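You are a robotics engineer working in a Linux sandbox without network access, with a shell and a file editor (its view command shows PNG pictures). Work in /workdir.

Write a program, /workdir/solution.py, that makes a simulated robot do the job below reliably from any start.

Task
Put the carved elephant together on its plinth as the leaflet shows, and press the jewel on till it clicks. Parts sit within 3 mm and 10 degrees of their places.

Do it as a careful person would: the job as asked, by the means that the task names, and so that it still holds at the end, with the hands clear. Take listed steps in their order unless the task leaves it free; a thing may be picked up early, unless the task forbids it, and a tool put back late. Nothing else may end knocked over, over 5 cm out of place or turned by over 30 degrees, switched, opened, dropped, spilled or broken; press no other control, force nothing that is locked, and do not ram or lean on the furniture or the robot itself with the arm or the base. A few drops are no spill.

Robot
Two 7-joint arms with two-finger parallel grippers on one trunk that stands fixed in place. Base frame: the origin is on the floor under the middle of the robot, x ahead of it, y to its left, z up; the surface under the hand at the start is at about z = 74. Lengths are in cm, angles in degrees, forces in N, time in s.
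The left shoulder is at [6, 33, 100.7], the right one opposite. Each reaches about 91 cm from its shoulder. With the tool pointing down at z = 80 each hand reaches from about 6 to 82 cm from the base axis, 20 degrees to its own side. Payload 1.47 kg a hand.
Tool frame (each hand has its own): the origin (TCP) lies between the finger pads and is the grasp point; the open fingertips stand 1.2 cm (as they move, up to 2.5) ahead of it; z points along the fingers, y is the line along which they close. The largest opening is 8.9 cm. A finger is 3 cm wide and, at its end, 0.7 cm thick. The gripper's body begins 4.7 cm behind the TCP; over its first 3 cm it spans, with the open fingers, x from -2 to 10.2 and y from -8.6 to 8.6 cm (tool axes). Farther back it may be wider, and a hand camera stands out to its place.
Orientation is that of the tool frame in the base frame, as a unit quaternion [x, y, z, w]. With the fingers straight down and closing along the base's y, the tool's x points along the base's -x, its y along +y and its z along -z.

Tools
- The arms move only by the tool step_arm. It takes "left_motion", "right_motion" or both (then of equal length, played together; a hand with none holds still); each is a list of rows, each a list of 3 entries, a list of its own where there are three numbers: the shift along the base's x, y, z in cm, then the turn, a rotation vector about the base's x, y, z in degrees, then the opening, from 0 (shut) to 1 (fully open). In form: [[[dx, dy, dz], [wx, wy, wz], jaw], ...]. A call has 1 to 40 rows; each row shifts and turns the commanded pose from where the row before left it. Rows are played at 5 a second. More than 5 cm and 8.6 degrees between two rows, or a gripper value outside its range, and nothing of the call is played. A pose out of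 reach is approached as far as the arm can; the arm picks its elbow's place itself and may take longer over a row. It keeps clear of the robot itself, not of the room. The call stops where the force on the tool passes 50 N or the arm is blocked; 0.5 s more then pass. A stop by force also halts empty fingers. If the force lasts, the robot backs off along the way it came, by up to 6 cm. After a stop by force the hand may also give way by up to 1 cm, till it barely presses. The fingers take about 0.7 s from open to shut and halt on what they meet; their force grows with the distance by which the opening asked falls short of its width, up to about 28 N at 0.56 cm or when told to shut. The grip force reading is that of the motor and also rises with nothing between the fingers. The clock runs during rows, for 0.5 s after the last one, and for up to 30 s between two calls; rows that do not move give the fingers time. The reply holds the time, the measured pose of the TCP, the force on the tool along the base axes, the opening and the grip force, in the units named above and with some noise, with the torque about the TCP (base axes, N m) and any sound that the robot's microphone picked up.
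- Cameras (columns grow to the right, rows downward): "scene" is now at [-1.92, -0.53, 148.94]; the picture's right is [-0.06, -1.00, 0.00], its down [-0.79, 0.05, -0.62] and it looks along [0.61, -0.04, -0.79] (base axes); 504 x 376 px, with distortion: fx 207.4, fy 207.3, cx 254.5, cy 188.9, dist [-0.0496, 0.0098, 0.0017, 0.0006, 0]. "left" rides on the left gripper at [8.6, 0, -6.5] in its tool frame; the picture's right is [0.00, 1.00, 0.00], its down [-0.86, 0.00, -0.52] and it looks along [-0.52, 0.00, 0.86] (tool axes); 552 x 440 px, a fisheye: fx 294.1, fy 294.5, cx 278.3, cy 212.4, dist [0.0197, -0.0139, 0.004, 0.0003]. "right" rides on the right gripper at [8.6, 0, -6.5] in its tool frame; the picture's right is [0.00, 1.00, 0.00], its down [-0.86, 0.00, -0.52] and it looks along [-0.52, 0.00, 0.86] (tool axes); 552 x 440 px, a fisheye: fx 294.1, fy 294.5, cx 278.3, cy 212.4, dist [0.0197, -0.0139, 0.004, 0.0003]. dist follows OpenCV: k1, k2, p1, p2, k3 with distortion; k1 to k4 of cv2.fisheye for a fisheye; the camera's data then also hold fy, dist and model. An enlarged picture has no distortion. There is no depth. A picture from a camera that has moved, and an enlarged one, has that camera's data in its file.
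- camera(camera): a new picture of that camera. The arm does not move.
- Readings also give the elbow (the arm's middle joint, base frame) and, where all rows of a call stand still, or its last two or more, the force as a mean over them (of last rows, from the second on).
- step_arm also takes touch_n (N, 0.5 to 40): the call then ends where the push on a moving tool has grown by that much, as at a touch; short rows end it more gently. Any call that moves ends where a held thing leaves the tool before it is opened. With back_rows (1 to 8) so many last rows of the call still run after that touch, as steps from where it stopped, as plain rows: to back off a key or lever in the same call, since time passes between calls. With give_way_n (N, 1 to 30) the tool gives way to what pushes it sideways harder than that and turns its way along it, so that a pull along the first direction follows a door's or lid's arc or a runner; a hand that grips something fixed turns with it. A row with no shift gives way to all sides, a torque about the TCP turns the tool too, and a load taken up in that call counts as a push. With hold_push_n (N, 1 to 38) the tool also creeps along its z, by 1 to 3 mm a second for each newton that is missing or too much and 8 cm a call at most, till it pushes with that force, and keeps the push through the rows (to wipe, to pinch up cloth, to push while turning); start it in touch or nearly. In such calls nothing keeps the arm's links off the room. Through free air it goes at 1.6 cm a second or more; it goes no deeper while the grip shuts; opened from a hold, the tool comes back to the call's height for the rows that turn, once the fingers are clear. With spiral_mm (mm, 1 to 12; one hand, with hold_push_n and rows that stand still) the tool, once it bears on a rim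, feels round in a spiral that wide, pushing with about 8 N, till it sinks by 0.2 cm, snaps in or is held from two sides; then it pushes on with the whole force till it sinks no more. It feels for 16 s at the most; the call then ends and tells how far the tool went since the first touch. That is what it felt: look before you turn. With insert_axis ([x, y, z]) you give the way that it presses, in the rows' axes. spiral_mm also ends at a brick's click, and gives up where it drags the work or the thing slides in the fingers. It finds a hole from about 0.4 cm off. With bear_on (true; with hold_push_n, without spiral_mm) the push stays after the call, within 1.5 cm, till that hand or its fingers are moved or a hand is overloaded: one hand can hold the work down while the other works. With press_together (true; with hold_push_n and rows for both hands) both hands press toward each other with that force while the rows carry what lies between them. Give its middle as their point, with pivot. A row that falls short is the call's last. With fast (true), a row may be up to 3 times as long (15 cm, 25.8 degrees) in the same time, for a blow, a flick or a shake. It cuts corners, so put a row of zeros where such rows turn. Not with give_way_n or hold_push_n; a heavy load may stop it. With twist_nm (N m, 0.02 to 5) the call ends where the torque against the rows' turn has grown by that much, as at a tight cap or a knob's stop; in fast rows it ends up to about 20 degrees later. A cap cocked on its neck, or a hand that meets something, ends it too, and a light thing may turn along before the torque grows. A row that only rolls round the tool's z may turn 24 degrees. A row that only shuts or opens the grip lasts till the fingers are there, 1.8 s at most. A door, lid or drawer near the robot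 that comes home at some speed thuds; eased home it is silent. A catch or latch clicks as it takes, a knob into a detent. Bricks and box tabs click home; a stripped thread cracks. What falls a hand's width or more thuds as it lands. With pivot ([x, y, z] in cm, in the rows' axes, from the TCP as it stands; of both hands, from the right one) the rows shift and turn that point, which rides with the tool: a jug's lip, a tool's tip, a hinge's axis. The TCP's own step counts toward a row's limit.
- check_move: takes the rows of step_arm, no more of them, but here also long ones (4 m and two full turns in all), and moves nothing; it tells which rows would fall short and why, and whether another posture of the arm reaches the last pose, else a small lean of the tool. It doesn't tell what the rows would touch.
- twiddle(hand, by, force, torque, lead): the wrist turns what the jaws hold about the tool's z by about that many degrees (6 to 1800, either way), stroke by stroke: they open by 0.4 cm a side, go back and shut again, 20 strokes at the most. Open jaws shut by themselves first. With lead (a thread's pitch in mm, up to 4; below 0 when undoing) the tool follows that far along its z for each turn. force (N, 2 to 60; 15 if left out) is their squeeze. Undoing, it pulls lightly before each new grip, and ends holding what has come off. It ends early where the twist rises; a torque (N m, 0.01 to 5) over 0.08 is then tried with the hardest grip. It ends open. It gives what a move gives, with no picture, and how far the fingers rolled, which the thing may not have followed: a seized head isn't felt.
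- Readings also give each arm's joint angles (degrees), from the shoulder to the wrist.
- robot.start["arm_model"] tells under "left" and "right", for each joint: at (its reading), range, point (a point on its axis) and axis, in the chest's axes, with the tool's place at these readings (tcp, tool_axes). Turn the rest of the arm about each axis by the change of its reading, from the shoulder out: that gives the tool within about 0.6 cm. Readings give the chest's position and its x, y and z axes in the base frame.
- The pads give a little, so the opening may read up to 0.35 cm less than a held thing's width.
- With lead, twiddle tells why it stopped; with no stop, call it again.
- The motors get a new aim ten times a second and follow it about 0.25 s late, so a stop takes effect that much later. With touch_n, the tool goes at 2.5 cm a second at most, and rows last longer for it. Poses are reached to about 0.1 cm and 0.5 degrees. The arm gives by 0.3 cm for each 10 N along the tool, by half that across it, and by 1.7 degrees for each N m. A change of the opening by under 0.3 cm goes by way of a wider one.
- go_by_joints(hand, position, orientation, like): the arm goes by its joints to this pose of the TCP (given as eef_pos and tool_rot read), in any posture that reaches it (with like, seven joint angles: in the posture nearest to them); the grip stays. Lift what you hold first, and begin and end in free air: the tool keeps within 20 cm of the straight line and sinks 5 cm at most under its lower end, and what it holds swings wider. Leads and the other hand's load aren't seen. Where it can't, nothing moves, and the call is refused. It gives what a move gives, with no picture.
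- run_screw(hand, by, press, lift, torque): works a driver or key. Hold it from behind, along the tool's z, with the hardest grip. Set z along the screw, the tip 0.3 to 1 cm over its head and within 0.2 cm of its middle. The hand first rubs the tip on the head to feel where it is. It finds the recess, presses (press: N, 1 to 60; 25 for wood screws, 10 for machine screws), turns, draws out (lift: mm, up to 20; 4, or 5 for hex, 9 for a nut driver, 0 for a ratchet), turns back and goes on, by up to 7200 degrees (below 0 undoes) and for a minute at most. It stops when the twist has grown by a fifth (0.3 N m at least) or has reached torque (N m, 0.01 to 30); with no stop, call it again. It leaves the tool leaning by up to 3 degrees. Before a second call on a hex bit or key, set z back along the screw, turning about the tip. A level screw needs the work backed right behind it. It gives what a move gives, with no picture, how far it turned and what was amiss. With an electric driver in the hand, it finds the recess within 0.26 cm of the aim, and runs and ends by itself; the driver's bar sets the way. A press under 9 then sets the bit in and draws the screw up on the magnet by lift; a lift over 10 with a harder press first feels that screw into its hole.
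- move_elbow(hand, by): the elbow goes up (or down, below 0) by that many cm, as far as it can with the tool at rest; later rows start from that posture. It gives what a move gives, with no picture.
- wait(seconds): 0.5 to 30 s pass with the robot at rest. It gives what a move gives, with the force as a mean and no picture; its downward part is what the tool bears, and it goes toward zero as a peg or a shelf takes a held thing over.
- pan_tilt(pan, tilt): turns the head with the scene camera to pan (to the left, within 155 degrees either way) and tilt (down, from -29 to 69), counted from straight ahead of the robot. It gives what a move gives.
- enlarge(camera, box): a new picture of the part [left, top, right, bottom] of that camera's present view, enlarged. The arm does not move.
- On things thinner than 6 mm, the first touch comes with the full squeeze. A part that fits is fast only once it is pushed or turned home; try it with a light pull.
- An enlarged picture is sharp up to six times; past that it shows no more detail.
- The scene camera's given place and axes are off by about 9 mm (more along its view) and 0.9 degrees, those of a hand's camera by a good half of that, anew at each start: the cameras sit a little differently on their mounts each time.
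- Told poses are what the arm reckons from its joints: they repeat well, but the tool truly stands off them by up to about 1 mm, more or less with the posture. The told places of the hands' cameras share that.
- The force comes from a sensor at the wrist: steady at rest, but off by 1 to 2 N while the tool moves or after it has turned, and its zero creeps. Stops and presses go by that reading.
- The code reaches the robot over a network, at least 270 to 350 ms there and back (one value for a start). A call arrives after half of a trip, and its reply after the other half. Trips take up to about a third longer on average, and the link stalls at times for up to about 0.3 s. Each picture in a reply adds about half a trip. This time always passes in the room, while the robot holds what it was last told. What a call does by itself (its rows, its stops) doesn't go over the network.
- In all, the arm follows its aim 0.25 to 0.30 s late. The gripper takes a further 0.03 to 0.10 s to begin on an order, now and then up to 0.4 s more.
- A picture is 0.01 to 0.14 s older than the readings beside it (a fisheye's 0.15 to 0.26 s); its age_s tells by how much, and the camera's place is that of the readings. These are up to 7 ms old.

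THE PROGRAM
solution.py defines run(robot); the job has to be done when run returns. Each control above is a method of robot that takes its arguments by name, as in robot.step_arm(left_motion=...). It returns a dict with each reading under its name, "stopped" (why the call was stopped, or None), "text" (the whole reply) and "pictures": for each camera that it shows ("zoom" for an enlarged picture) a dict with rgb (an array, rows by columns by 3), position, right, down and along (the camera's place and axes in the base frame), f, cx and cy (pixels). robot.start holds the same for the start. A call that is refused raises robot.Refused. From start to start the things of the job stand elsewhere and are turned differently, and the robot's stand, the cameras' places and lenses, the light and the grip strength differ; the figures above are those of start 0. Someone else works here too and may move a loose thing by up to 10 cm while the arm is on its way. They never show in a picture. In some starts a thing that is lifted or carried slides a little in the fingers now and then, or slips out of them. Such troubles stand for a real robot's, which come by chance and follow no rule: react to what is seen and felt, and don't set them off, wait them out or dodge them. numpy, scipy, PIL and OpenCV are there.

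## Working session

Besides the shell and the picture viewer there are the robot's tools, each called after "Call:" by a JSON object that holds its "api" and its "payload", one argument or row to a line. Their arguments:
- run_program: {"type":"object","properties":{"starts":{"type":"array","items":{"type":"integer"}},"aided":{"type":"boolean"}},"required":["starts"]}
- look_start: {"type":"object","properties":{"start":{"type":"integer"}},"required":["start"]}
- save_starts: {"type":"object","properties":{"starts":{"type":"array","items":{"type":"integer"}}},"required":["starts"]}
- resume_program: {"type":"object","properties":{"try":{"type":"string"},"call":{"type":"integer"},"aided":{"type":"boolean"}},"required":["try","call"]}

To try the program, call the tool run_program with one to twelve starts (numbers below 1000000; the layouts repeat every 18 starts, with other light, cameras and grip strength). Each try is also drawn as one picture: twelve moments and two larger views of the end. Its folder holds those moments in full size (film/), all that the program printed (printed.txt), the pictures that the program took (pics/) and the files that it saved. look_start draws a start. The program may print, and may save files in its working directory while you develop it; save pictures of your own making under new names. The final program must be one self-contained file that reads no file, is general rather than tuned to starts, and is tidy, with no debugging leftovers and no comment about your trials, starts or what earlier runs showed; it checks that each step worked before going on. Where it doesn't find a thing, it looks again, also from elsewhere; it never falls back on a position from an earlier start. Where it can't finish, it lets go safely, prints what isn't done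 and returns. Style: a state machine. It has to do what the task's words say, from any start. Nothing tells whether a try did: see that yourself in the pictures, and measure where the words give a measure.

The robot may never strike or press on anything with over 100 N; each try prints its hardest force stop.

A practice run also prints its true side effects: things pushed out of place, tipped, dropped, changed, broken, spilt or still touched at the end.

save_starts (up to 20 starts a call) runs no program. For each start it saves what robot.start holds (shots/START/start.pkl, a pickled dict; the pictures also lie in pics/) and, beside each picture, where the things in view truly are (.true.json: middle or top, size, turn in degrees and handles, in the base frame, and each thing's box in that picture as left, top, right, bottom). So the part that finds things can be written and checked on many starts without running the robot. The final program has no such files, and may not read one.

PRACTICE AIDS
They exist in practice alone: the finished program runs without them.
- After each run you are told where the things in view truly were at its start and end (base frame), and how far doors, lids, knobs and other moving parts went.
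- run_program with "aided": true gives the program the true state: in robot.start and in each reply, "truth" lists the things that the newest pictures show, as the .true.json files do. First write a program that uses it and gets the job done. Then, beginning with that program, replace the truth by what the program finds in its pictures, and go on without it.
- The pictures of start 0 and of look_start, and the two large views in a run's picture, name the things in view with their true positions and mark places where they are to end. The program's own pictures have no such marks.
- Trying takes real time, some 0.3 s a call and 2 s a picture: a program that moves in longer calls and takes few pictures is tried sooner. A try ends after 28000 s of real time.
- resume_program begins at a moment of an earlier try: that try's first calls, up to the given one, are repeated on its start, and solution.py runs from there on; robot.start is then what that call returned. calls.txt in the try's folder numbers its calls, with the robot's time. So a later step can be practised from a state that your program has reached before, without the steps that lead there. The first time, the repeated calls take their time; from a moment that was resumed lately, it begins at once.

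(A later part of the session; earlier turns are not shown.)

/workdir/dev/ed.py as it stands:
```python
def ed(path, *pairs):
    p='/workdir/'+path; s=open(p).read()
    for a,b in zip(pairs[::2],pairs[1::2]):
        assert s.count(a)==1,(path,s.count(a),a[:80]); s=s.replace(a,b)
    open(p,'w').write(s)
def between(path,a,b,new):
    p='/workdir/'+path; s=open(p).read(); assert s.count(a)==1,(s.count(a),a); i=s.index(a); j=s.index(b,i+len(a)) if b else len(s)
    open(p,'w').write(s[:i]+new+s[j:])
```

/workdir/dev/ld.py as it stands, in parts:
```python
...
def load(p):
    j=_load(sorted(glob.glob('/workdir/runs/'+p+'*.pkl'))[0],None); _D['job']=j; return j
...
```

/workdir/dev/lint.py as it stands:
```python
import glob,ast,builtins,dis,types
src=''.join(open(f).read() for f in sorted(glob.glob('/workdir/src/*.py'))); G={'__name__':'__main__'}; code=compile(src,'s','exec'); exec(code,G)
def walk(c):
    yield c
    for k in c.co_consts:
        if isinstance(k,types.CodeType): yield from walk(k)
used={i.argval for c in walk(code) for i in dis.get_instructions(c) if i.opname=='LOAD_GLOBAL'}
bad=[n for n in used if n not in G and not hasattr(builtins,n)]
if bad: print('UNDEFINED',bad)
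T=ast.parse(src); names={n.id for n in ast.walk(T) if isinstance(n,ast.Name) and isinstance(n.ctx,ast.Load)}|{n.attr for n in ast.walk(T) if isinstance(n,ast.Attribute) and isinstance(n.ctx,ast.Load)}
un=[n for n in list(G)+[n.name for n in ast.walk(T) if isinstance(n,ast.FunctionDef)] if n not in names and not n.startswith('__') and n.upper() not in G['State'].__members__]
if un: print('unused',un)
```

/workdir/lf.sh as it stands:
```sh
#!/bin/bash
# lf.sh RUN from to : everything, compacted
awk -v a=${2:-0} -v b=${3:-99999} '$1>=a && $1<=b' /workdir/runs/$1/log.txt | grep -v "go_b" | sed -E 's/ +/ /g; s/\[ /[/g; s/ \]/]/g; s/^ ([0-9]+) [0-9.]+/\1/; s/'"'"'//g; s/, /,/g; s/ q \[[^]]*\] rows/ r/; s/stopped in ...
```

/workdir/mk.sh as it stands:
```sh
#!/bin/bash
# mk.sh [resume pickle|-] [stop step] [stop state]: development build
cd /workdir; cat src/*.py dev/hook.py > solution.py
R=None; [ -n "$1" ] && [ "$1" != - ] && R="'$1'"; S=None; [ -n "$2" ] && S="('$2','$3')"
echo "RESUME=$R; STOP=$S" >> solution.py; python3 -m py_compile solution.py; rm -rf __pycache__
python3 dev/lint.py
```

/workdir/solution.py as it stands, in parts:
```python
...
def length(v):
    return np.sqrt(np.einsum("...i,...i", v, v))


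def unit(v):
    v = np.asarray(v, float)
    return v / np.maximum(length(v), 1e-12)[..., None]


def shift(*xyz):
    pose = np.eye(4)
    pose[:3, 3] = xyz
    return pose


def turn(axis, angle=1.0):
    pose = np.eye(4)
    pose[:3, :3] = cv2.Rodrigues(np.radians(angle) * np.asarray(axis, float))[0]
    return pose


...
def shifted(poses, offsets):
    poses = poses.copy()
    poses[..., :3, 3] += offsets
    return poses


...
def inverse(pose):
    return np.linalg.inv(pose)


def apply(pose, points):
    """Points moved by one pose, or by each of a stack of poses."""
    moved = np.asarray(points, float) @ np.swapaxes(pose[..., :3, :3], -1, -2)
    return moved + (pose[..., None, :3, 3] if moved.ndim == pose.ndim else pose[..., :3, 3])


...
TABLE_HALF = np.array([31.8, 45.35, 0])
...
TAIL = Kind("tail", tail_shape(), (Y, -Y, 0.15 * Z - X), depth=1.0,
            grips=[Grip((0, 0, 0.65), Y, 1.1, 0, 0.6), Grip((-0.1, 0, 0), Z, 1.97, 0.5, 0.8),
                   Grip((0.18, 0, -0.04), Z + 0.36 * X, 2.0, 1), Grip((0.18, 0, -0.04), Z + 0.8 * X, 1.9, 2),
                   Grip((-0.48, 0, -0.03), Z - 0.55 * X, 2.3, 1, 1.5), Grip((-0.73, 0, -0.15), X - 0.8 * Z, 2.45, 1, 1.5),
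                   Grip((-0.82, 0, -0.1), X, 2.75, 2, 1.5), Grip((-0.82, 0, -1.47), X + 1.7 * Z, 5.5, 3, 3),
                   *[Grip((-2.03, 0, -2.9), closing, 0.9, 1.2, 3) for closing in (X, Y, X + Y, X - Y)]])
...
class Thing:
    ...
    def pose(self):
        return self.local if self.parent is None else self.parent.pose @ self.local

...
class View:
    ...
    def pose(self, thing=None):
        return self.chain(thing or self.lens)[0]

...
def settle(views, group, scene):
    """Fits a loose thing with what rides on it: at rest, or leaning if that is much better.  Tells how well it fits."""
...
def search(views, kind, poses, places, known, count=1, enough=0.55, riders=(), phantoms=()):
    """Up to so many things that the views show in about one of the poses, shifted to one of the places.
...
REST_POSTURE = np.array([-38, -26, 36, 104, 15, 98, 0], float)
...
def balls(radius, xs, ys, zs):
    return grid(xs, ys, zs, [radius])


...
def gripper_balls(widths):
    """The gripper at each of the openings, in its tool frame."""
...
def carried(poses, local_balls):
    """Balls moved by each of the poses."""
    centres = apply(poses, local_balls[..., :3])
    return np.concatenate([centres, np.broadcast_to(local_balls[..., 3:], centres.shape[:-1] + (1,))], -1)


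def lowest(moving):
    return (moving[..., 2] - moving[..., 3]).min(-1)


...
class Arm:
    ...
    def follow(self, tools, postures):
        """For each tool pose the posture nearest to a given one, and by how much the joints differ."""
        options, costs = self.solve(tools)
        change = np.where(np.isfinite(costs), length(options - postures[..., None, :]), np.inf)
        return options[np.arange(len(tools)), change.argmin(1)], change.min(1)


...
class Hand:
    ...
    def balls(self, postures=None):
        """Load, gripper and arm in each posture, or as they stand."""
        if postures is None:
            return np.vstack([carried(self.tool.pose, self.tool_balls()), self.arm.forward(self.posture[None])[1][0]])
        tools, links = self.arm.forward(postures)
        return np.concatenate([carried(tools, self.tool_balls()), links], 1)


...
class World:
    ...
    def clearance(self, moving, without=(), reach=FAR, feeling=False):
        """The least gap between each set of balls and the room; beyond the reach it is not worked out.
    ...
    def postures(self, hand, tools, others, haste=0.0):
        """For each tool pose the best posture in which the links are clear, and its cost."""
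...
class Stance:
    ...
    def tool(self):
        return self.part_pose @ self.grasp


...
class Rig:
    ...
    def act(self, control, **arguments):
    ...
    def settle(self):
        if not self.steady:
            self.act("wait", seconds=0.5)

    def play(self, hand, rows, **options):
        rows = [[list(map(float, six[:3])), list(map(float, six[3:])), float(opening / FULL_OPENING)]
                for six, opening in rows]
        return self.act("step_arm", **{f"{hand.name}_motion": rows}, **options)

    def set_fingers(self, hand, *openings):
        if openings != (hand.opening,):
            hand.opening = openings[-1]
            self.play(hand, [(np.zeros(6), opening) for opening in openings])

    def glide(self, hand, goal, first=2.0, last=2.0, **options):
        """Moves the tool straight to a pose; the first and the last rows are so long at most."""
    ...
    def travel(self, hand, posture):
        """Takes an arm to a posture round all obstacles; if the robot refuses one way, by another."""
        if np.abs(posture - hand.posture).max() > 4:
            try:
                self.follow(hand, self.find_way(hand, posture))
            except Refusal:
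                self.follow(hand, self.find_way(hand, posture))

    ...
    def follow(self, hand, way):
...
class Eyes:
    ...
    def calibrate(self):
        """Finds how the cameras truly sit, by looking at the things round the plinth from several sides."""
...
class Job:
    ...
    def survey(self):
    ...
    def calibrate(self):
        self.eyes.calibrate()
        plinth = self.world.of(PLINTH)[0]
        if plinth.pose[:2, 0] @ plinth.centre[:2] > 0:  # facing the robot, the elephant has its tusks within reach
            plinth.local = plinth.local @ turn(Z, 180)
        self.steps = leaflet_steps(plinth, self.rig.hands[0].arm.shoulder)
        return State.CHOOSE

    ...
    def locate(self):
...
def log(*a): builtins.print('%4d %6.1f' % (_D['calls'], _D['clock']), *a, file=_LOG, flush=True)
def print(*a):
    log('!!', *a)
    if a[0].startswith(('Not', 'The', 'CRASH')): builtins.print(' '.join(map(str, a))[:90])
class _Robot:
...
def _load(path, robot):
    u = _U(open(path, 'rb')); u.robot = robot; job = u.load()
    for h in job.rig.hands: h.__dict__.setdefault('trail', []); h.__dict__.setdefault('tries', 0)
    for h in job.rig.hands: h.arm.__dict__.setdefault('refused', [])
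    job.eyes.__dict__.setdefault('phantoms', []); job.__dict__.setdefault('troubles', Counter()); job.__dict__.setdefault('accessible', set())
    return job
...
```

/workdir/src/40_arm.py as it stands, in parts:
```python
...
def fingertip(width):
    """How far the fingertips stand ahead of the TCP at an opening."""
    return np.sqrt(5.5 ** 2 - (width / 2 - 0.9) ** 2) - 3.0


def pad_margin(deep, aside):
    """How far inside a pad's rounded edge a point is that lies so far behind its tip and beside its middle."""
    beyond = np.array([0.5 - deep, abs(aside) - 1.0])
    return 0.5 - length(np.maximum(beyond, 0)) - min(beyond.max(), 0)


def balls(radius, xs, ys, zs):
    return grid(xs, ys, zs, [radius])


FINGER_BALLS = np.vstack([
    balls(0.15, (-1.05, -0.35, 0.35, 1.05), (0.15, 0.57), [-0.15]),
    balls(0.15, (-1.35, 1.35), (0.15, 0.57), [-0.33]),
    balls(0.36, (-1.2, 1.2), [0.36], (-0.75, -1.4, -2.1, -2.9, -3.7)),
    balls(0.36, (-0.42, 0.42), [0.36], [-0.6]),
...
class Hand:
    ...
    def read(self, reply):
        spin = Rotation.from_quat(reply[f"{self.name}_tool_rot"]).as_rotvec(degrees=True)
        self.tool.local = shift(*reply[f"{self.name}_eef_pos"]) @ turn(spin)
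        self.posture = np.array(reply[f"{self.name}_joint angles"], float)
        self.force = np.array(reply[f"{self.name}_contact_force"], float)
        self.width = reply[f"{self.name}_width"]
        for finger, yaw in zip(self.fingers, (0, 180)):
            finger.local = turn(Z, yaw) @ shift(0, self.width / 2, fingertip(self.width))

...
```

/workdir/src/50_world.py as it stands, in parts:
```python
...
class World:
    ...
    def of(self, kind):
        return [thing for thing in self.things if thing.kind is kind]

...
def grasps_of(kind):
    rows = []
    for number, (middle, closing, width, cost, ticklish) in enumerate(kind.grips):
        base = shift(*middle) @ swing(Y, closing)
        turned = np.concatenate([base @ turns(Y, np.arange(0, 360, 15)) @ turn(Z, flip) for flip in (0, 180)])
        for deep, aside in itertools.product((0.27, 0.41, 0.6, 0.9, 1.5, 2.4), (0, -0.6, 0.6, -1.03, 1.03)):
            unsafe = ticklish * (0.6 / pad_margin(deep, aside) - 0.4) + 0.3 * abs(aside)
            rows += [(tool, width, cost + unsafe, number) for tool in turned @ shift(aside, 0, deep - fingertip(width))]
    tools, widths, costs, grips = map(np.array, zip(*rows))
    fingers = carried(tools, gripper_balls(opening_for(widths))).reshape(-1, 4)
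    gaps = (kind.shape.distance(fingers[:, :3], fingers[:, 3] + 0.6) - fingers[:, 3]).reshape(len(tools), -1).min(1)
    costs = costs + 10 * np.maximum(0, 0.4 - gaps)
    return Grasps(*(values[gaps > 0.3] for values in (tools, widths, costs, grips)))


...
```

View /workdir/v/a.png

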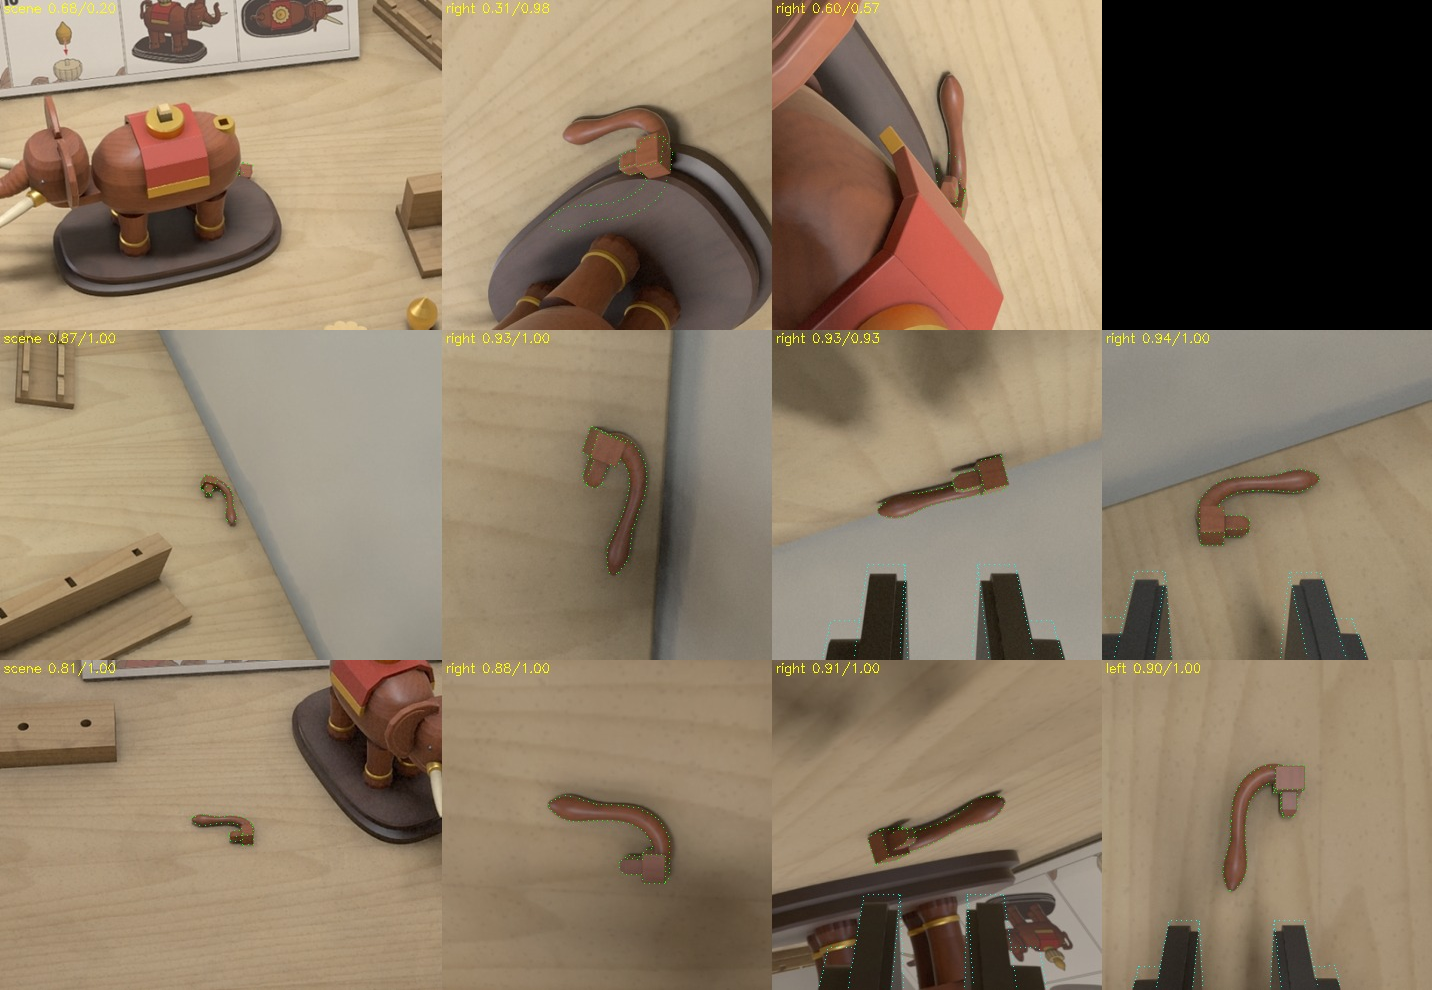

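```bash
cd /workdir && cat > dev/exp.py <<'E'

def begin(robot):
    """job with a known world: from an earlier run's first CHOOSE pickle of this start if there is one"""
    robot = _Robot(robot); m = re.search(r'start(\d+)', os.getcwd()); S = m[1] if m else START
    fs = sorted(glob.glob('/workdir/runs/*_start%s/s00*_CHOOSE.pkl' % S)); log(os.getcwd(), fs[-1:])
    if fs:
        job = _load(fs[-1], robot); _D['job'] = job; job.rig.act('wait', seconds=.5)
        for h in job.rig.hands: job.rig.follow(h, [REST_POSTURE])
        job.rig.act('pan_tilt', pan=-5, tilt=50)
    else:
        job = Job(robot); job.survey(); job.calibrate()
    return job
def place_for(job, hand, tools, back, gap=1.0):
    """of some tool poses the easiest one clear of the things, with its hover posture"""
    w = job.world; B = gripper_balls([hand.width])
    ok = np.minimum(w.clearance(carried(shifted(tools, 1.2 * gap * unit(back)), B)), w.clearance(carried(shifted(tools, back), B))) > gap
    tools = tools[ok][np.argsort(length(tools[ok][:, :3, 3] - hand.tool.pose[:3, 3]))[:300]]
    q, c = w.postures(hand, shifted(tools, back), hand.other.balls(), haste=.01); k = c.argmin()
    return (tools[k], q[k]) if np.isfinite(c[k]) else None
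def run(robot):
    try: experiment(begin(robot))
    except Exception as e: log(traceback.format_exc()); print("CRASH", repr(e))
E
cat > /tmp/x1.py <<'E'
START=50
def probe(job,h,d,far):
    rig=job.rig; rig.glide(h,shifted(h.tool.pose,far*d),last=.05,touch_n=3); P=h.tool.pose; out=[]
    for k in range(7):
        rig.play(h,[(np.r_[.07*d,0,0,0],h.opening),(np.zeros(6),h.opening),(np.zeros(6),h.opening)]); out.append((h.tool.pose[:3,3]@-d, h.force@-d))
        if out[-1][1]>6: break
    rig.glide(h,shifted(P,-2*d)); rig.act('wait',seconds=.5)
    return P,np.array(out).T,h.force@-d
def experiment(job):
    rig,w=job.rig,job.world; h=rig.hands[1]
    for width,pitch,roll in [(1.8,0,0),(1.8,8,0),(1.8,15,0),(1.8,30,0),(1.8,45,0),(1.8,-30,0),(1.8,0,15),(1.8,0,35),(1.8,25,25),(3.7,0,0),(0,0,0),(6.5,0,0)]:
        rig.set_fingers(h,width); R=turn(Y,180+pitch)@turn(X,roll); low=lowest(carried(R,gripper_balls([h.width])))[0]
        tools=np.array([shift(x,y,74-low)@turn(Z,a)@R for x in range(42,70,3) for y in range(-42,0,3) for a in range(0,360,45)])
        p=place_for(job,h,tools,2*Z)
        if not p: log('RES none',width,pitch,roll); continue
        rig.travel(h,p[1]); rig.settle(); rig.glide(h,shifted(p[0],1.2*Z)); P,o,f0=probe(job,h,-Z,1.5)
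        log('RES',h.width,pitch,roll,'model z %.2f stop %.2f'%(74-lowest(carried(shifted(P,-P[:3,3]),gripper_balls([h.width])))[0],P[2,3]),P[2,:3],o[0],o[1],f0)
    rig.set_fingers(h,0)
    for x in (44,64):
        R=turn(X,-55)@turn(Y,180); B=carried(R,gripper_balls([0]))[0]; edge=w.table.pose[1,3]-TABLE_HALF[1]; reach=(B[:,1]-B[:,3]).min()
        T=shift(x,edge+3-reach,86)@R; q,c=w.postures(h,np.array([T,T@turn(Z,180)]),h.other.balls()); rig.travel(h,q[c.argmin()]); rig.settle()
        P,o,f0=probe(job,h,-Y,6); log('RES wall edge %.2f tip %.2f'%(edge,P[1,3]+reach),o[0]+reach,o[1],f0)
E
./mk.sh - && cat dev/exp.py /tmp/x1.py >> solution.py
```

```text
(no output)
```

Call:
{"api": "run_program", "payload": {
  "starts": [50],
  "aided": true
}}

```text
start 50: the program ran to its end; ended at 298 s after 181 calls; force stops 0; side effects: none; picture: runs/026_start50/film.png
truly, at the start (base frame, cm): oval plinth middle [63.4, -6.6, 74.9], turned -91.0 degrees; elephant leg middle [70.1, 6.3, 77.2], turned 93.0 degrees; elephant leg middle [39.7, 5.9, 77.2], turned -80.0 degrees; elephant leg middle [64.4, 8.1, 77.2], turned -172.0 degrees; elephant leg middle [75.6, 29.5, 77.2], turned 28.0 degrees; elephant body middle [51.2, 32.7, 77.9], turned -153.0 degrees; elephant head middle [66.2, -26.4, 77.0], turned -116.0 degrees; elephant ear middle [51.5, -21.7, 78.1], turned 105.0 degrees; elephant ear middle [53.2, -28.0, 78.1], turned 105.0 degrees; elephant tail middle [66.2, -47.9, 74.5], turned -135.0 degrees; wooden tusk middle [74.3, -38.5, 75.7], turned -89.0 degrees; wooden tusk middle [79.2, -38.3, 75.7], turned -89.0 degrees; saddle middle [52.8, 20.6, 76.2], turned -142.0 degrees; lotus cup middle [48.2, 7.1, 75.5], turned 121.0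 degrees; flame jewel middle [42.7, -19.1, 75.7], turned -137.0 degrees; ear holder middle [53.2, -28.1, 76.6], turned -75.0 degrees
truly, at the end (base frame, cm): oval plinth middle [63.4, -6.6, 74.9], turned -91.0 degrees; elephant leg middle [70.1, 6.3, 77.2], turned 93.0 degrees; elephant leg middle [39.7, 5.9, 77.2], turned -80.0 degrees; elephant leg middle [64.4, 8.1, 77.2], turned -172.0 degrees; elephant leg middle [75.6, 29.5, 77.2], turned 28.0 degrees; elephant body middle [51.2, 32.7, 77.9], turned -153.0 degrees; elephant head middle [66.2, -26.4, 77.0], turned -116.0 degrees; elephant ear middle [51.5, -21.7, 78.1], turned 105.0 degrees; elephant ear middle [53.2, -28.0, 78.1], turned 105.0 degrees; elephant tail middle [66.2, -47.9, 74.5], turned -135.0 degrees; wooden tusk middle [74.3, -38.5, 75.7], turned -89.0 degrees; wooden tusk middle [79.2, -38.3, 75.7], turned -89.0 degrees; saddle middle [52.8, 20.6, 76.2], turned -142.0 degrees; lotus cup middle [48.2, 7.1, 75.5], turned 121.0 degrees; flame jewel middle [42.7, -19.1, 75.7], turned -137.0 degrees; tusk rest middle [76.7, -38.4, 74.9], turned -89.0 degrees
```

```bash
cd /workdir && head -1 runs/026_start50/log.txt; grep "RES\|Error" runs/026_start50/log.txt | sed -E 's/ +/ /g' | cut -d' ' -f4-
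```

```text
   0    0.0 /workdir/runs/026_start50 ['/workdir/runs/025_start50/s0097_CHOOSE.pkl']
RES 1.84 0 0 model z 76.50 stop 76.58 [ 0. 0. -1.] [76.58 76.58 76.58 76.58] [2.4 2.5 4.6 6.5] -0.1
RES 1.84 8 0 model z 76.63 stop 76.75 [ 0.14 -0. -0.99] [76.74 76.74 76.74 76.74] [2.2 2.4 4.4 6.1] -0.1
RES 1.84 15 0 model z 76.70 stop 76.88 [ 0.26 -0. -0.97] [76.88 76.88 76.88 76.87 76.87 76.87] [2.2 2.7 4.4 5.9 5.9 7.5] 0.1
RES 1.84 30 0 model z 76.71 stop 77.01 [ 0.5 -0. -0.87] [77. 77. 77. 77. 76.99 76.99] [2.6 2.8 4.3 5.8 5.8 7.3] 0.0
RES 1.84 45 0 model z 76.64 stop 76.88 [ 0.71 -0. -0.71] [76.88 76.87 76.87 76.87] [2.3 2.4 4.7 6.9] -0.2
RES 1.84 -30 0 model z 76.72 stop 77.01 [-0.5 -0. -0.87] [77. 77. 76.99 76.99 76.98 76.98] [2.4 2.3 3.8 5.3 5.4 6.5] -0.2
RES 1.84 0 15 model z 76.81 stop 76.83 [ 0. -0.26 -0.97] [76.82 76.82 76.81 76.78 76.78 76.76 76.74] [2.2 2.2 3.7 4.4 4.5 5.9 6. ] -0.2
RES 1.84 0 35 model z 76.93 stop 76.86 [-0. -0.57 -0.82] [76.88 76.83 76.79 76.78 76.69 76.58 76.57] [2.9 3.5 3.6 4.1 4.5 4.3 3.9] -0.4
RES 1.84 25 25 model z 77.09 stop 77.29 [ 0.42 -0.38 -0.82] [77.28 77.28 77.26 77.25 77.22 77.2 77.15] [2.7 2.7 3.8 4.1 4.8 5.4 6.1] 0.1
RES 3.76 0 0 model z 76.42 stop 76.50 [ 0. -0. -1.] [76.5 76.5 76.49 76.48 76.48 76.48] [2.3 2.5 4.1 5.6 5.3 6.7] -0.4
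RES 0.0 0 0 model z 76.43 stop 76.51 [-0. -0.01 -1. ] [76.51 76.51 76.51 76.5 ] [2.6 2.8 4.7 6.6] 0.0
RES 6.53 0 0 model z 75.97 stop 76.07 [-0. 0. -1.] [76.06 76.06 76.05 76.04 76.04 76.04] [2.1 2.4 4.3 5.8 5.9 7. ] -0.4
RES wall edge -48.90 tip -50.09 [-50.1 -50.1 -50.1 -50.1 -50.1 -50.11] [2.6 2.6 4.2 5.9 5.9 8.2] 0.1
RES wall edge -48.90 tip -50.09 [-50.09 -50.09 -50.09 -50.1 -50.1 -50.1 -50.1 ] [2.2 2.6 3.6 4.7 4.7 5.7 6.8] 0.2
```

```bash
cd /workdir; cat > /tmp/e3.py <<'E'
exec(open('/workdir/dev/ed.py').read())
between('src/40_arm.py','def pad_margin','def balls(','')
ed('src/40_arm.py','** 2) - 3.0\n','** 2) - 2.93\n',
'''    balls(0.15, (-1.05, -0.35, 0.35, 1.05), (0.15, 0.57), [-0.15]),
    balls(0.15, (-1.35, 1.35), (0.15, 0.57), [-0.33]),
''','''    balls(0.12, (-0.85, -0.3, 0.3, 0.85), (0.12, 0.5), [-0.12]),
    balls(0.04, (-1.47, 1.47), (0.04, 0.52), [-0.04]),
''',
'shift(0, self.width / 2, fingertip(self.width))','shift(0, self.width / 2, fingertip(self.width) - 0.07)')
ed('src/50_world.py','''(0, -0.6, 0.6, -1.03, 1.03)):
            unsafe = ticklish * (0.6 / pad_margin(deep, aside) - 0.4) + 0.3 * abs(aside)''','''(0, -0.6, 0.6, -1, 1, -1.2, 1.2)):
            unsafe = ticklish * (0.6 / min(deep, 1.5 - abs(aside)) - 0.4) + 0.3 * abs(aside)''')
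E
python3 /tmp/e3.py
cat > /tmp/x2.py <<'E'
def probe(job,h,d,far):
    rig=job.rig; r=rig.glide(h,shifted(h.tool.pose,far*d),.15,.15,touch_n=2.5); P=h.tool.pose; B=h.balls(); k=(B[:,1]-B[:,3]).argmin()
    rig.glide(h,shifted(P,-3*d)); return B[k,1]-B[k,3],apply(inverse(P),B[k,:3]),B[k,3],bool(r['stopped']),np.array(r[h.name+'_contact_force']),np.array(r[h.name+'_wrist_torque'])
def experiment(job):
    rig,w=job.rig,job.world; h=rig.hands[1]; edge=w.table.pose[1,3]-TABLE_HALF[1]
    rig.set_fingers(h,0)
    for name,R in [('tip',turn(X,-55)@turn(Y,180)),('back',turn(Z,-90)@turn(Y,180)),('back15',turn(X,-15)@turn(Z,-90)@turn(Y,180)),('side10',turn(X,-10)@turn(Y,180)),('diag10',turn(X,-10)@turn(Z,-45)@turn(Y,180))]:
        B=carried(R,gripper_balls([0]))[0]; reach=(B[:,1]-B[:,3]).min()
        T=np.array([shift(x,edge+2-reach,z)@R for x in (50,58,66) for z in (88,92)]); q,c=w.postures(h,T,h.other.balls())
        if np.isinf(c.min()): log('RES none',name); continue
        rig.travel(h,q[c.argmin()]); rig.settle(); y,*rest=probe(job,h,-Y,5.8); log('RES',name,'gap %.2f'%(edge-y),*rest)
    tail=w.of(TAIL)[0]; job.part=tail; job.locate(); c=apply(tail.pose,[0,0,.45]); c[2]=75.09
    Rs=[turn(Z,a)@turn(X,-t)@turn(Z,b)@turn(Y,180) for a in(0,-30,30) for t in (45,55) for b in (0,-90,180)]
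    T=[]
    for R in Rs:
        B=carried(R,gripper_balls([0]))[0]; z=B[:,2]-B[:,3]; low=B[z<z.min()+.03]; T.append(shift(*(c-np.r_[low[:,:2].mean(0),z.min()]))@R)
    T=np.array(T); g=w.clearance(carried(T,gripper_balls([0])),[tail]); log('RES gaps',g); T=T[g>1.05]
    q,cost=w.postures(h,shifted(T,4*Z+2*Y),h.other.balls()); k=cost.argmin(); rig.travel(h,q[k]); rig.glide(h,shifted(T[k],Z))
    rig.glide(h,shifted(T[k],-.3*Z),last=.05,touch_n=2); log('RES at',h.tool.pose[:3,3]-T[k][:3,3],h.force)
    def where(): rig.robot.camera(camera='scene'); log('RES',h.tool.pose[:3,3],h.force,[(x['centre'],x['yaw'],x['tilt']) for x in _D['truth'] if 'tail' in x['name']])
    where()
    for k in range(2):
        rig.play(h,[(np.r_[0,.3,0,0,0,0],0)]*12,hold_push_n=4,insert_axis=[0,0,-1]); where()
    rig.glide(h,shifted(h.tool.pose,6*Z),first=.2); where()
E
./mk.sh - && cat dev/exp.py /tmp/x2.py >> solution.py
```

```text
(no output)
```

Call:
{"api": "run_program", "payload": {
  "starts": [50,39,38],
  "aided": true
}}

```text
start 50: the program ran to its end; ended at 112 s after 44 calls; force stops 0; side effects: none; picture: runs/027_start50/film.png
truly, at the start (base frame, cm): oval plinth middle [63.4, -6.6, 74.9], turned -91.0 degrees; elephant leg middle [70.1, 6.3, 77.2], turned 93.0 degrees; elephant leg middle [39.7, 5.9, 77.2], turned -80.0 degrees; elephant leg middle [64.4, 8.1, 77.2], turned -172.0 degrees; elephant leg middle [75.6, 29.5, 77.2], turned 28.0 degrees; elephant body middle [51.2, 32.7, 77.9], turned -153.0 degrees; elephant head middle [66.2, -26.4, 77.0], turned -116.0 degrees; elephant ear middle [51.5, -21.7, 78.1], turned 105.0 degrees; elephant ear middle [53.2, -28.0, 78.1], turned 105.0 degrees; elephant tail middle [66.2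, -47.9, 74.5], turned -135.0 degrees; wooden tusk middle [74.3, -38.5, 75.7], turned -89.0 degrees; wooden tusk middle [79.2, -38.3, 75.7], turned -89.0 degrees; saddle middle [52.8, 20.6, 76.2], turned -142.0 degrees; lotus cup middle [48.2, 7.1, 75.5], turned 121.0 degrees; flame jewel middle [42.7, -19.1, 75.7], turned -137.0 degrees; ear holder middle [53.2, -28.1, 76.6], turned -75.0 degrees
truly, at the end (base frame, cm): oval plinth middle [63.4, -6.6, 74.9], turned -91.0 degrees; elephant leg middle [70.1, 6.3, 77.2], turned 93.0 degrees; elephant leg middle [39.7, 5.9, 77.2], turned -80.0 degrees; elephant leg middle [64.4, 8.1, 77.2], turned -172.0 degrees; elephant leg middle [75.6, 29.5, 77.2], turned 28.0 degrees; elephant body middle [51.2, 32.7, 77.9], turned -153.0 degrees; elephant head middle [66.2, -26.4, 77.0], turned -116.0 degrees; elephant ear middle [51.5, -21.7, 78.1], turned 105.0 degrees; elephant ear middle [53.2, -28.0, 78.1], turned 105.0 degrees; elephant tail middle [66.3, -40.9, 74.5], turned -134.0 degrees; wooden tusk middle [74.3, -38.5, 75.7], turned -89.0 degrees; wooden tusk middle [79.2, -38.3, 75.7], turned -89.0 degrees; saddle middle [52.8, 20.6, 76.2], turned -142.0 degrees; lotus cup middle [48.2, 7.1, 75.5], turned 121.0 degrees; flame jewel middle [42.7, -19.1, 75.7], turned -137.0 degrees; tusk rest middle [76.7, -38.4, 74.9], turned -89.0 degrees

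start 39: the program ran to its end; ended at 93 s after 33 calls; force stops 0; side effects: none; picture: runs/027_start39/film.png
truly, at the start (base frame, cm): oval plinth middle [66.9, -4.1, 74.9], turned 61.0 degrees; elephant leg middle [82.0, 28.9, 77.2], turned 116.0 degrees; elephant leg middle [52.8, 7.2, 77.2], turned -172.0 degrees; elephant leg middle [84.5, 34.1, 77.2], turned 136.0 degrees; elephant leg middle [42.2, -4.8, 77.2], turned 158.0 degrees; elephant body middle [46.5, 18.9, 77.9], turned -14.0 degrees; elephant head middle [66.4, -26.0, 77.0], turned -129.0 degrees; elephant ear middle [44.8, -23.7, 78.1], turned 112.0 degrees; elephant ear middle [47.2, -29.8, 78.1], turned 112.0 degrees; elephant tail middle [59.7, -46.6, 74.5], turned 69.0 degrees; wooden tusk middle [76.0, -34.9, 75.7], turned -105.0 degrees; wooden tusk middle [80.8, -36.2, 75.7], turned -105.0 degrees; saddle middle [60.4, 23.0, 76.2], turned 145.0 degrees; lotus cup middle [61.3, 10.9, 75.5], turned 143.0 degrees; flame jewel middle [50.6, -10.1, 75.7], turned 94.0 degrees; ear holder middle [47.2, -29.9, 76.6], turned -68.0 degrees
truly, at the end (base frame, cm): oval plinth middle [66.9, -4.1, 74.9], turned 61.0 degrees; elephant leg middle [82.0, 28.9, 77.2], turned 116.0 degrees; elephant leg middle [52.8, 7.2, 77.2], turned -172.0 degrees; elephant leg middle [84.5, 34.1, 77.2], turned 136.0 degrees; elephant leg middle [42.2, -4.8, 77.2], turned 158.0 degrees; elephant body middle [46.5, 18.9, 77.9], turned -14.0 degrees; elephant head middle [66.4, -26.0, 77.0], turned -129.0 degrees; elephant ear middle [44.8, -23.7, 78.1], turned 112.0 degrees; elephant ear middle [47.2, -29.8, 78.1], turned 112.0 degrees; elephant tail middle [59.7, -46.6, 74.5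], turned 69.0 degrees; wooden tusk middle [76.0, -34.9, 75.7], turned -105.0 degrees; wooden tusk middle [80.8, -36.2, 75.7], turned -105.0 degrees; saddle middle [60.4, 23.0, 76.2], turned 145.0 degrees; lotus cup middle [61.3, 10.9, 75.5], turned 143.0 degrees; flame jewel middle [50.6, -10.1, 75.7], turned 94.0 degrees; ear holder middle [47.2, -29.9, 76.6], turned -68.0 degrees
CRASH ValueError('attempt to get argmin of an empty sequence')

start 38: the program ran to its end; ended at 117 s after 47 calls; force stops 0; side effects: none; picture: runs/027_start38/film.png
truly, at the start (base frame, cm): oval plinth middle [54.4, -8.0, 74.9], turned -176.0 degrees; elephant leg middle [51.4, 24.8, 77.2], turned -9.0 degrees; elephant leg middle [72.1, 11.0, 77.2], turned 140.0 degrees; elephant leg middle [40.0, 13.2, 77.2], turned 0.0 degrees; elephant leg middle [42.3, 3.9, 77.2], turned -92.0 degrees; elephant body middle [51.4, 11.0, 77.9], turned 92.0 degrees; elephant head middle [61.1, -28.8, 77.0], turned -78.0 degrees; elephant ear middle [43.5, -28.0, 78.1], turned 97.0 degrees; elephant ear middle [44.3, -34.6, 78.1], turned 97.0 degrees; elephant tail middle [37.4, -46.8, 74.5], turned 178.0 degrees; wooden tusk middle [57.1, -49.2, 75.7], turned -81.0 degrees; wooden tusk middle [62.0, -48.4, 75.7], turned -81.0 degrees; saddle middle [38.6, -7.6, 76.2], turned 5.0 degrees; lotus cup middle [33.8, -18.2, 75.5], turned -40.0 degrees; flame jewel middle [34.1, -31.9, 75.7], turned 178.0 degrees; leg holder middle [59.0, 13.0, 75.0], turned -90.0 degrees
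truly, at the end (base frame, cm): oval plinth middle [54.4, -8.0, 74.9], turned -176.0 degrees; elephant leg middle [51.4, 24.8, 77.2], turned -9.0 degrees; elephant leg middle [72.1, 11.0, 77.2], turned 140.0 degrees; elephant leg middle [40.0, 13.2, 77.2], turned 0.0 degrees; elephant leg middle [42.3, 3.9, 77.2], turned -92.0 degrees; elephant body middle [51.4, 11.0, 77.9], turned 92.0 degrees; elephant head middle [61.1, -28.8, 77.0], turned -78.0 degrees; elephant ear middle [43.5, -28.0, 78.1], turned 97.0 degrees; elephant ear middle [44.3, -34.6, 78.1], turned 97.0 degrees; elephant tail middle [37.4, -46.8, 74.5], turned 178.0 degrees; wooden tusk middle [57.1, -49.2, 75.7], turned -81.0 degrees; wooden tusk middle [62.0, -48.4, 75.7], turned -81.0 degrees; saddle middle [38.6, -7.6, 76.2], turned 5.0 degrees; lotus cup middle [33.8, -18.2, 75.5], turned -40.0 degrees; flame jewel middle [34.1, -31.9, 75.7], turned 178.0 degrees; ear holder middle [44.2, -34.6, 76.6], turned -83.0 degrees
```

```bash
cd /workdir && grep -h "RES\|Error\|REFUS" runs/027_start*/log.txt | sed -E 's/ +/ /g' | cut -d' ' -f4- | cut -c1-200
```

```text
RES tip gap 1.24 [-0.85 -0.5 2.38] 0.12 True [ 0.5 0.7 -0.2] [-0.03 0.01 -0.01]
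RES back gap 2.84 [-4.2 0. -9.8] 3.0 True [-0.4 0.6 0.1] [-0.06 -0.03 -0.01]
RES back15 gap 2.49 [-4.2 0. -9.8] 3.0 True [-0.7 1.4 -0.1] [-0.15 -0.09 0.01]
RES side10 gap 1.77 [ 0. -4.6 -3.9] 1.2 True [-0.3 0.7 0. ] [-0.05 0. -0.01]
RES diag10 gap 1.97 [-1.2 -3.7 -6.2] 2.0 True [ 0.1 0.2 -0.3] [-0.01 0.02 -0.01]
RES gaps [ 1.09 1.08 0.7 1.09 1.09 0.27 -0.74 1.09 -0.74 1.09 1.09 1.09 1.09 1.09 0.13 1.09 1.09 0.42]
RES at [ 0.02 -0.01 -0.26] [0.2 0. 0.1]
RES [ 33.65 -49.91 77.56] [0.2 0. 0.1] [([37.4, -46.8, 74.5], 178.0, 90)]
RES [ 33.69 -46.29 76.24] [ 0.2 -0.2 0. ] [([37.4, -46.8, 74.5], 178.0, 90)]
RES [ 33.67 -42.74 75.99] [-0.1 -2.9 4.6] [([37.4, -46.8, 74.5], 178.0, 90)]
RES [ 33.61 -42.72 81.94] [-0.2 0.1 0. ] [([37.4, -46.8, 74.5], 178.0, 90)]
RES tip gap 1.27 [-0.85 -0.5 2.38] 0.12 True [-0.2 0.9 0.1] [-0.03 -0.01 0.01]
RES back gap 2.62 [ -2.95 -8.75 -24.55] 4.6 False [ 0. 0.2 -0.3] [-0.03 0. 0. ]
RES back15 gap 2.46 [-4.2 0. -9.8] 3.0 True [-0.1 0.7 -0.2] [-0.07 0.01 -0.03]
RES side10 gap 1.75 [-0. -4.6 -3.9] 1.2 True [-0.1 0.6 -0.1] [-0.05 -0.02 0. ]
RES diag10 gap 2.32 [ 2.58 -9. -24.68] 4.6 True [0. 0.4 0. ] [-0.02 0.01 0.01]
RES gaps [ 0.83 -10.36 0.95 -3.64 -10.04 -3.64 0.95 -8.61 0.95 -3.27 -8.34 -3.27 0.95 -8.64 0.95 -3.28 -8.36 -3.28]
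get argmin of an empty sequence
!! CRASH ValueError('attempt to get argmin of an empty sequence')
RES tip gap 1.18 [ 0.85 -0.5 2.38] 0.12 True [ 0.2 0.6 -0.2] [-0.05 0.02 -0.03]
RES back gap 2.50 [ -2.89 -8.79 -24.74] 4.6 True [-0.2 -0.2 0. ] [ 0.02 -0.03 -0.01]
RES back15 gap 2.44 [-4.2 -0. -9.8] 3.0 True [ 0. 0.6 -0.2] [-0.06 0.01 0.02]
RES side10 gap 1.76 [ 0. -4.6 -3.9] 1.2 True [-0.2 0.8 0.3] [-0.05 -0.01 0. ]
RES diag10 gap 2.23 [ 2.62 -8.82 -24.68] 4.6 True [-0.4 1.3 0.2] [-0.14 -0.04 0.01]
RES gaps [ 1.08 -11.35 1.08 -4.63 -11.03 -4.63 0.97 -9.62 1.08 -4.27 -9.35 -4.27 0.65 -9.61 0.65 -4.26 -9.34 -4.26]
RES at [ 0.04 -0.01 -0.04] [0.1 0.1 0.7]
RES [ 64.95 -46.18 77.2 ] [0.1 0.1 0.7] [([66.2, -47.8, 74.5], -135.0, 90)]
RES [ 64.95 -42.66 77.17] [ 0. -2.3 5. ] [([66.3, -44.5, 74.5], -134.0, 90)]
RES [ 64.95 -39.03 77.17] [-0.4 -1.7 4.3] [([66.3, -40.9, 74.5], -134.0, 90)]
RES [ 64.91 -38.92 82.97] [-0.2 -0.1 -0.2] [([66.3, -40.9, 74.5], -134.0, 90)]
```

```bash
cd /workdir; grep -h " fit" runs/027_start38/log.txt | cut -c1-200; grep -h "stock\|fit tail" runs/025_start38/log.txt | head -4 | cut -c1-700; ls runs/027_start38/d*
```

```text
  35   93.9   fit tail ['s', 'r', 'r'] moved [-0.11 -0.06  0.02  0.38  0.39  0.7 ] doubt 0.088 sup [0.92 1.  ] true-est [-0.06 -0.03  0.06] yaw 178.0/178 tilt 90
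  10    9.3   stock plinth 0.73 [55. -8.], saddle 0.79 [39. -8.], head 0.83 [ 62. -29.], leg 0.84 [52. 25.], leg 0.84 [43.  4.], leg 0.82 [72. 11.], leg 0.80 [40. 13.], jewel 0.86 [ 35. -32.], cup 0.90 [ 34. -18.], ear holder 0.95 [ 45. -35.], leg holder 0.90 [59. 13.], tusk rest 0.95 [ 60. -49.], tail 0.94 [ 38. -47.], ear 0.86 [ 45. -35.], ear 0.83 [ 44. -28.], tusk 0.82 [ 63. -48.], tusk 0.85 [ 58. -49.], body 0.71 [52. 11.] MISSING []
 601 1068.2   fit tail ['s', 'r', 'r'] moved [-0.04 -0.01 -0.01 -0.12  0.32 -0.08] doubt 0.116 sup [0.92 1.  ] true-est [ 0.02 -0.   -0.  ] yaw 178.0/178 tilt 90
 605 1077.8   fit tail ['s', 'r', 'r', 'r'] moved [-0.01 -0.03  0.03 -0.01 -0.01  0.11] doubt 0.108 sup [0.92 1.  ] true-est [ 0.01 -0.03  0.01] yaw 178.0/178 tilt 90
 622 1094.7   fit tail ['r', 's'] moved [-0.01 -0.    0.   -0.    0.02 -0.08] doubt 0.049 sup [0.27 0.43] true-est [ 1.06 -0.36  0.08] yaw 176.0/178 tilt 103
runs/027_start38/d0035_choose_tail.jpg
```

```bash
cd /workdir && awk '$1>=35' runs/027_start38/log.txt | sed -E 's/ +/ /g' | cut -c1-170; cat > /tmp/t.py <<'E'
exec(open('/workdir/dev/ld.py').read())
j=load('025_start38/s0601_PLAN'); t=j.world.of(TAIL)[0]; print(t.pose,t.centre,TAIL.shape.centre)
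E
python3 /tmp/t.py
```

```text
 35 93.9 fit tail ['s', 'r', 'r'] moved [-0.11 -0.06 0.02 0.38 0.39 0.7 ] doubt 0.088 sup [0.92 1. ] true-est [-0.06 -0.03 0.06] yaw 178.0/178 tilt 90
 35 93.9 RES gaps [ 1.09 1.08 0.7 1.09 1.09 0.27 -0.74 1.09 -0.74 1.09 1.09 1.09 1.09 1.09 0.13 1.09 1.09 0.42]
 36 98.2 go_b r [ 45.92 -39.69 91.55] F [0.0, 0.0, 0.1] w 0.0 q [ 4 -4 9 138 -53 65 4] dq 1 
 37 100.5 go_b r [ 33.6 -47.92 81.83] F [0.4, 0.0, 0.1] w 0.0 q [ -1 10 2 142 -48 72 66] dq 1 
 39 103.1 step r [ 33.59 -49.91 78.77] F [-0.1, 0.0, 0.2] w 0.0 q [ -2 16 0 142 -52 68 69] rows 2 
 40 106.0 step r [ 33.65 -49.91 77.56] F [0.2, 0.0, 0.1] w 0.0 q [ -2 18 0 141 -52 66 70] rows 10 {'touch_n': 2} 
 40 106.0 RES at [ 0.02 -0.01 -0.26] [0.2 0. 0.1]
 41 106.0 RES [ 33.65 -49.91 77.56] [0.2 0. 0.1] [([37.4, -46.8, 74.5], 178.0, 90)]
 42 109.8 step r [ 33.69 -46.29 76.24] F [0.2, -0.2, 0.0] w 0.0 q [ 0 21 2 140 -49 67 73] rows 12 {'hold_push_n': 4, 'insert_axis': [0, 0, -1]} 
 43 109.8 RES [ 33.69 -46.29 76.24] [ 0.2 -0.2 0. ] [([37.4, -46.8, 74.5], 178.0, 90)]
 44 113.6 step r [ 33.67 -42.74 75.99] F [-0.1, -2.9, 4.6] w 0.0 q [ 4 22 5 139 -45 69 75] rows 12 {'hold_push_n': 4, 'insert_axis': [0, 0, -1]} 
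 45 113.6 RES [ 33.67 -42.74 75.99] [-0.1 -2.9 4.6] [([37.4, -46.8, 74.5], 178.0, 90)]
 46 116.8 step r [ 33.61 -42.72 81.94] F [-0.2, 0.1, 0.0] w 0.0 q [ 4 11 6 141 -41 76 69] rows 9 
 47 116.8 RES [ 33.61 -42.72 81.94] [-0.2 0.1 0. ] [([37.4, -46.8, 74.5], 178.0, 90)]
[[ -1.     0.06   0.04  36.46]
 [  0.04  -0.02   1.   -45.33]
 [  0.06   1.     0.01  74.61]
 [  0.     0.     0.     1.  ]] [ 37.38 -46.8   74.52] [-0.99  0.   -1.43]
```

```bash
cd /workdir && ./lf.sh 025_start39 691 730 | grep -v "^[0-9]* [A-Z]" | cut -c1-150; ls runs/025_start39/d07[0-3]*; python3 - <<'E'
import cv2,glob,numpy as np
fs=sorted(glob.glob('/workdir/runs/025_start39/d07[0-3]*tail*'))[-2:]
ims=[cv2.imread(f) for f in fs]; w=max(i.shape[1] for i in ims)
cv2.imwrite('/workdir/v/a.png',np.vstack([np.pad(i,((0,0),(0,w-i.shape[1]),(0,0))) for i in ims]))
E
```

```text
691 fit tail [s,r,l,l] moved [.06 -.1 -.02 -.14 -.04 -.27] d.093 sup [.93 1.] true-est [-.01 -.01 -.09]
692 step l [49.93 -1.43 81.1] w 3.64 r 2 
693 step l [51.11 -1.74 76.94] w 3.64 r 15 {touch_n: 3.5} TOUCH; the commanded pose now lies on the rows line,as far along as t
694 step l [51.09 -1.74 76.94] w 3.64 r 1 
695 step l [51.34 -1.93 77.66] w 1.12 r 2 
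696 step l [51.31 -1.91 77.65] w 3.6 r 1 
696 !! tail: the fingers did not get hold of the tail
697 step l [49.18 -.67 83.05] w 3.6 r 10 
708 fit tail [s,l,r] moved [-.11 -.13 -.24 1.81 -.43 .38] d.117 sup [.91 1.] true-est [-0. -.02 -.22]
708 stance left cost 5.2 tilt 3 tip [-2.03 -.41 -2.9] dir [0. -1. 0.]
709 step l [41.17 25.02 115.83] w 1.79 r 1 
712 fit tail [s,l,r,l] moved [.02 .01 -.05 -.08 -.04 .37] d.104 sup [.9 1.] true-est [-.05 .01 -.22]
713 step l [54.39 -.26 81.14] w 1.79 r 2 
714 step l [54.32 -.53 76.67] w 1.79 r 15 {touch_n: 3.5} TOUCH; the commanded pose now lies on the rows line,as far along as t
715 step l [54.32 -.52 76.68] w 1.79 r 1 
716 step l [54.31 -.55 76.72] w .29 r 2 
717 step l [54.41 -.55 76.69] w 1.79 r 1 
717 !! tail: the fingers did not get hold of the tail
718 step l [54.41 -.17 83.69] w 1.79 r 10 
726 stock tail .61 [41. -24.] MISSING []
729 fit tail [s,l,r] moved [-.45 .09 -.01 5.45 -4.77 1.25] d.136 sup [.34 .7] true-est [1.4 51.03 38.92]
729 !! tail: the part is not where it was
runs/025_start39/d0708_locate_tail.jpg
runs/025_start39/d0712_approach_tail.jpg
runs/025_start39/d0726_stock.jpg
runs/025_start39/d0729_locate_tail.jpg
runs/025_start39/d0735_stock.jpg
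runs/025_start39/d0738_stock.jpg
```

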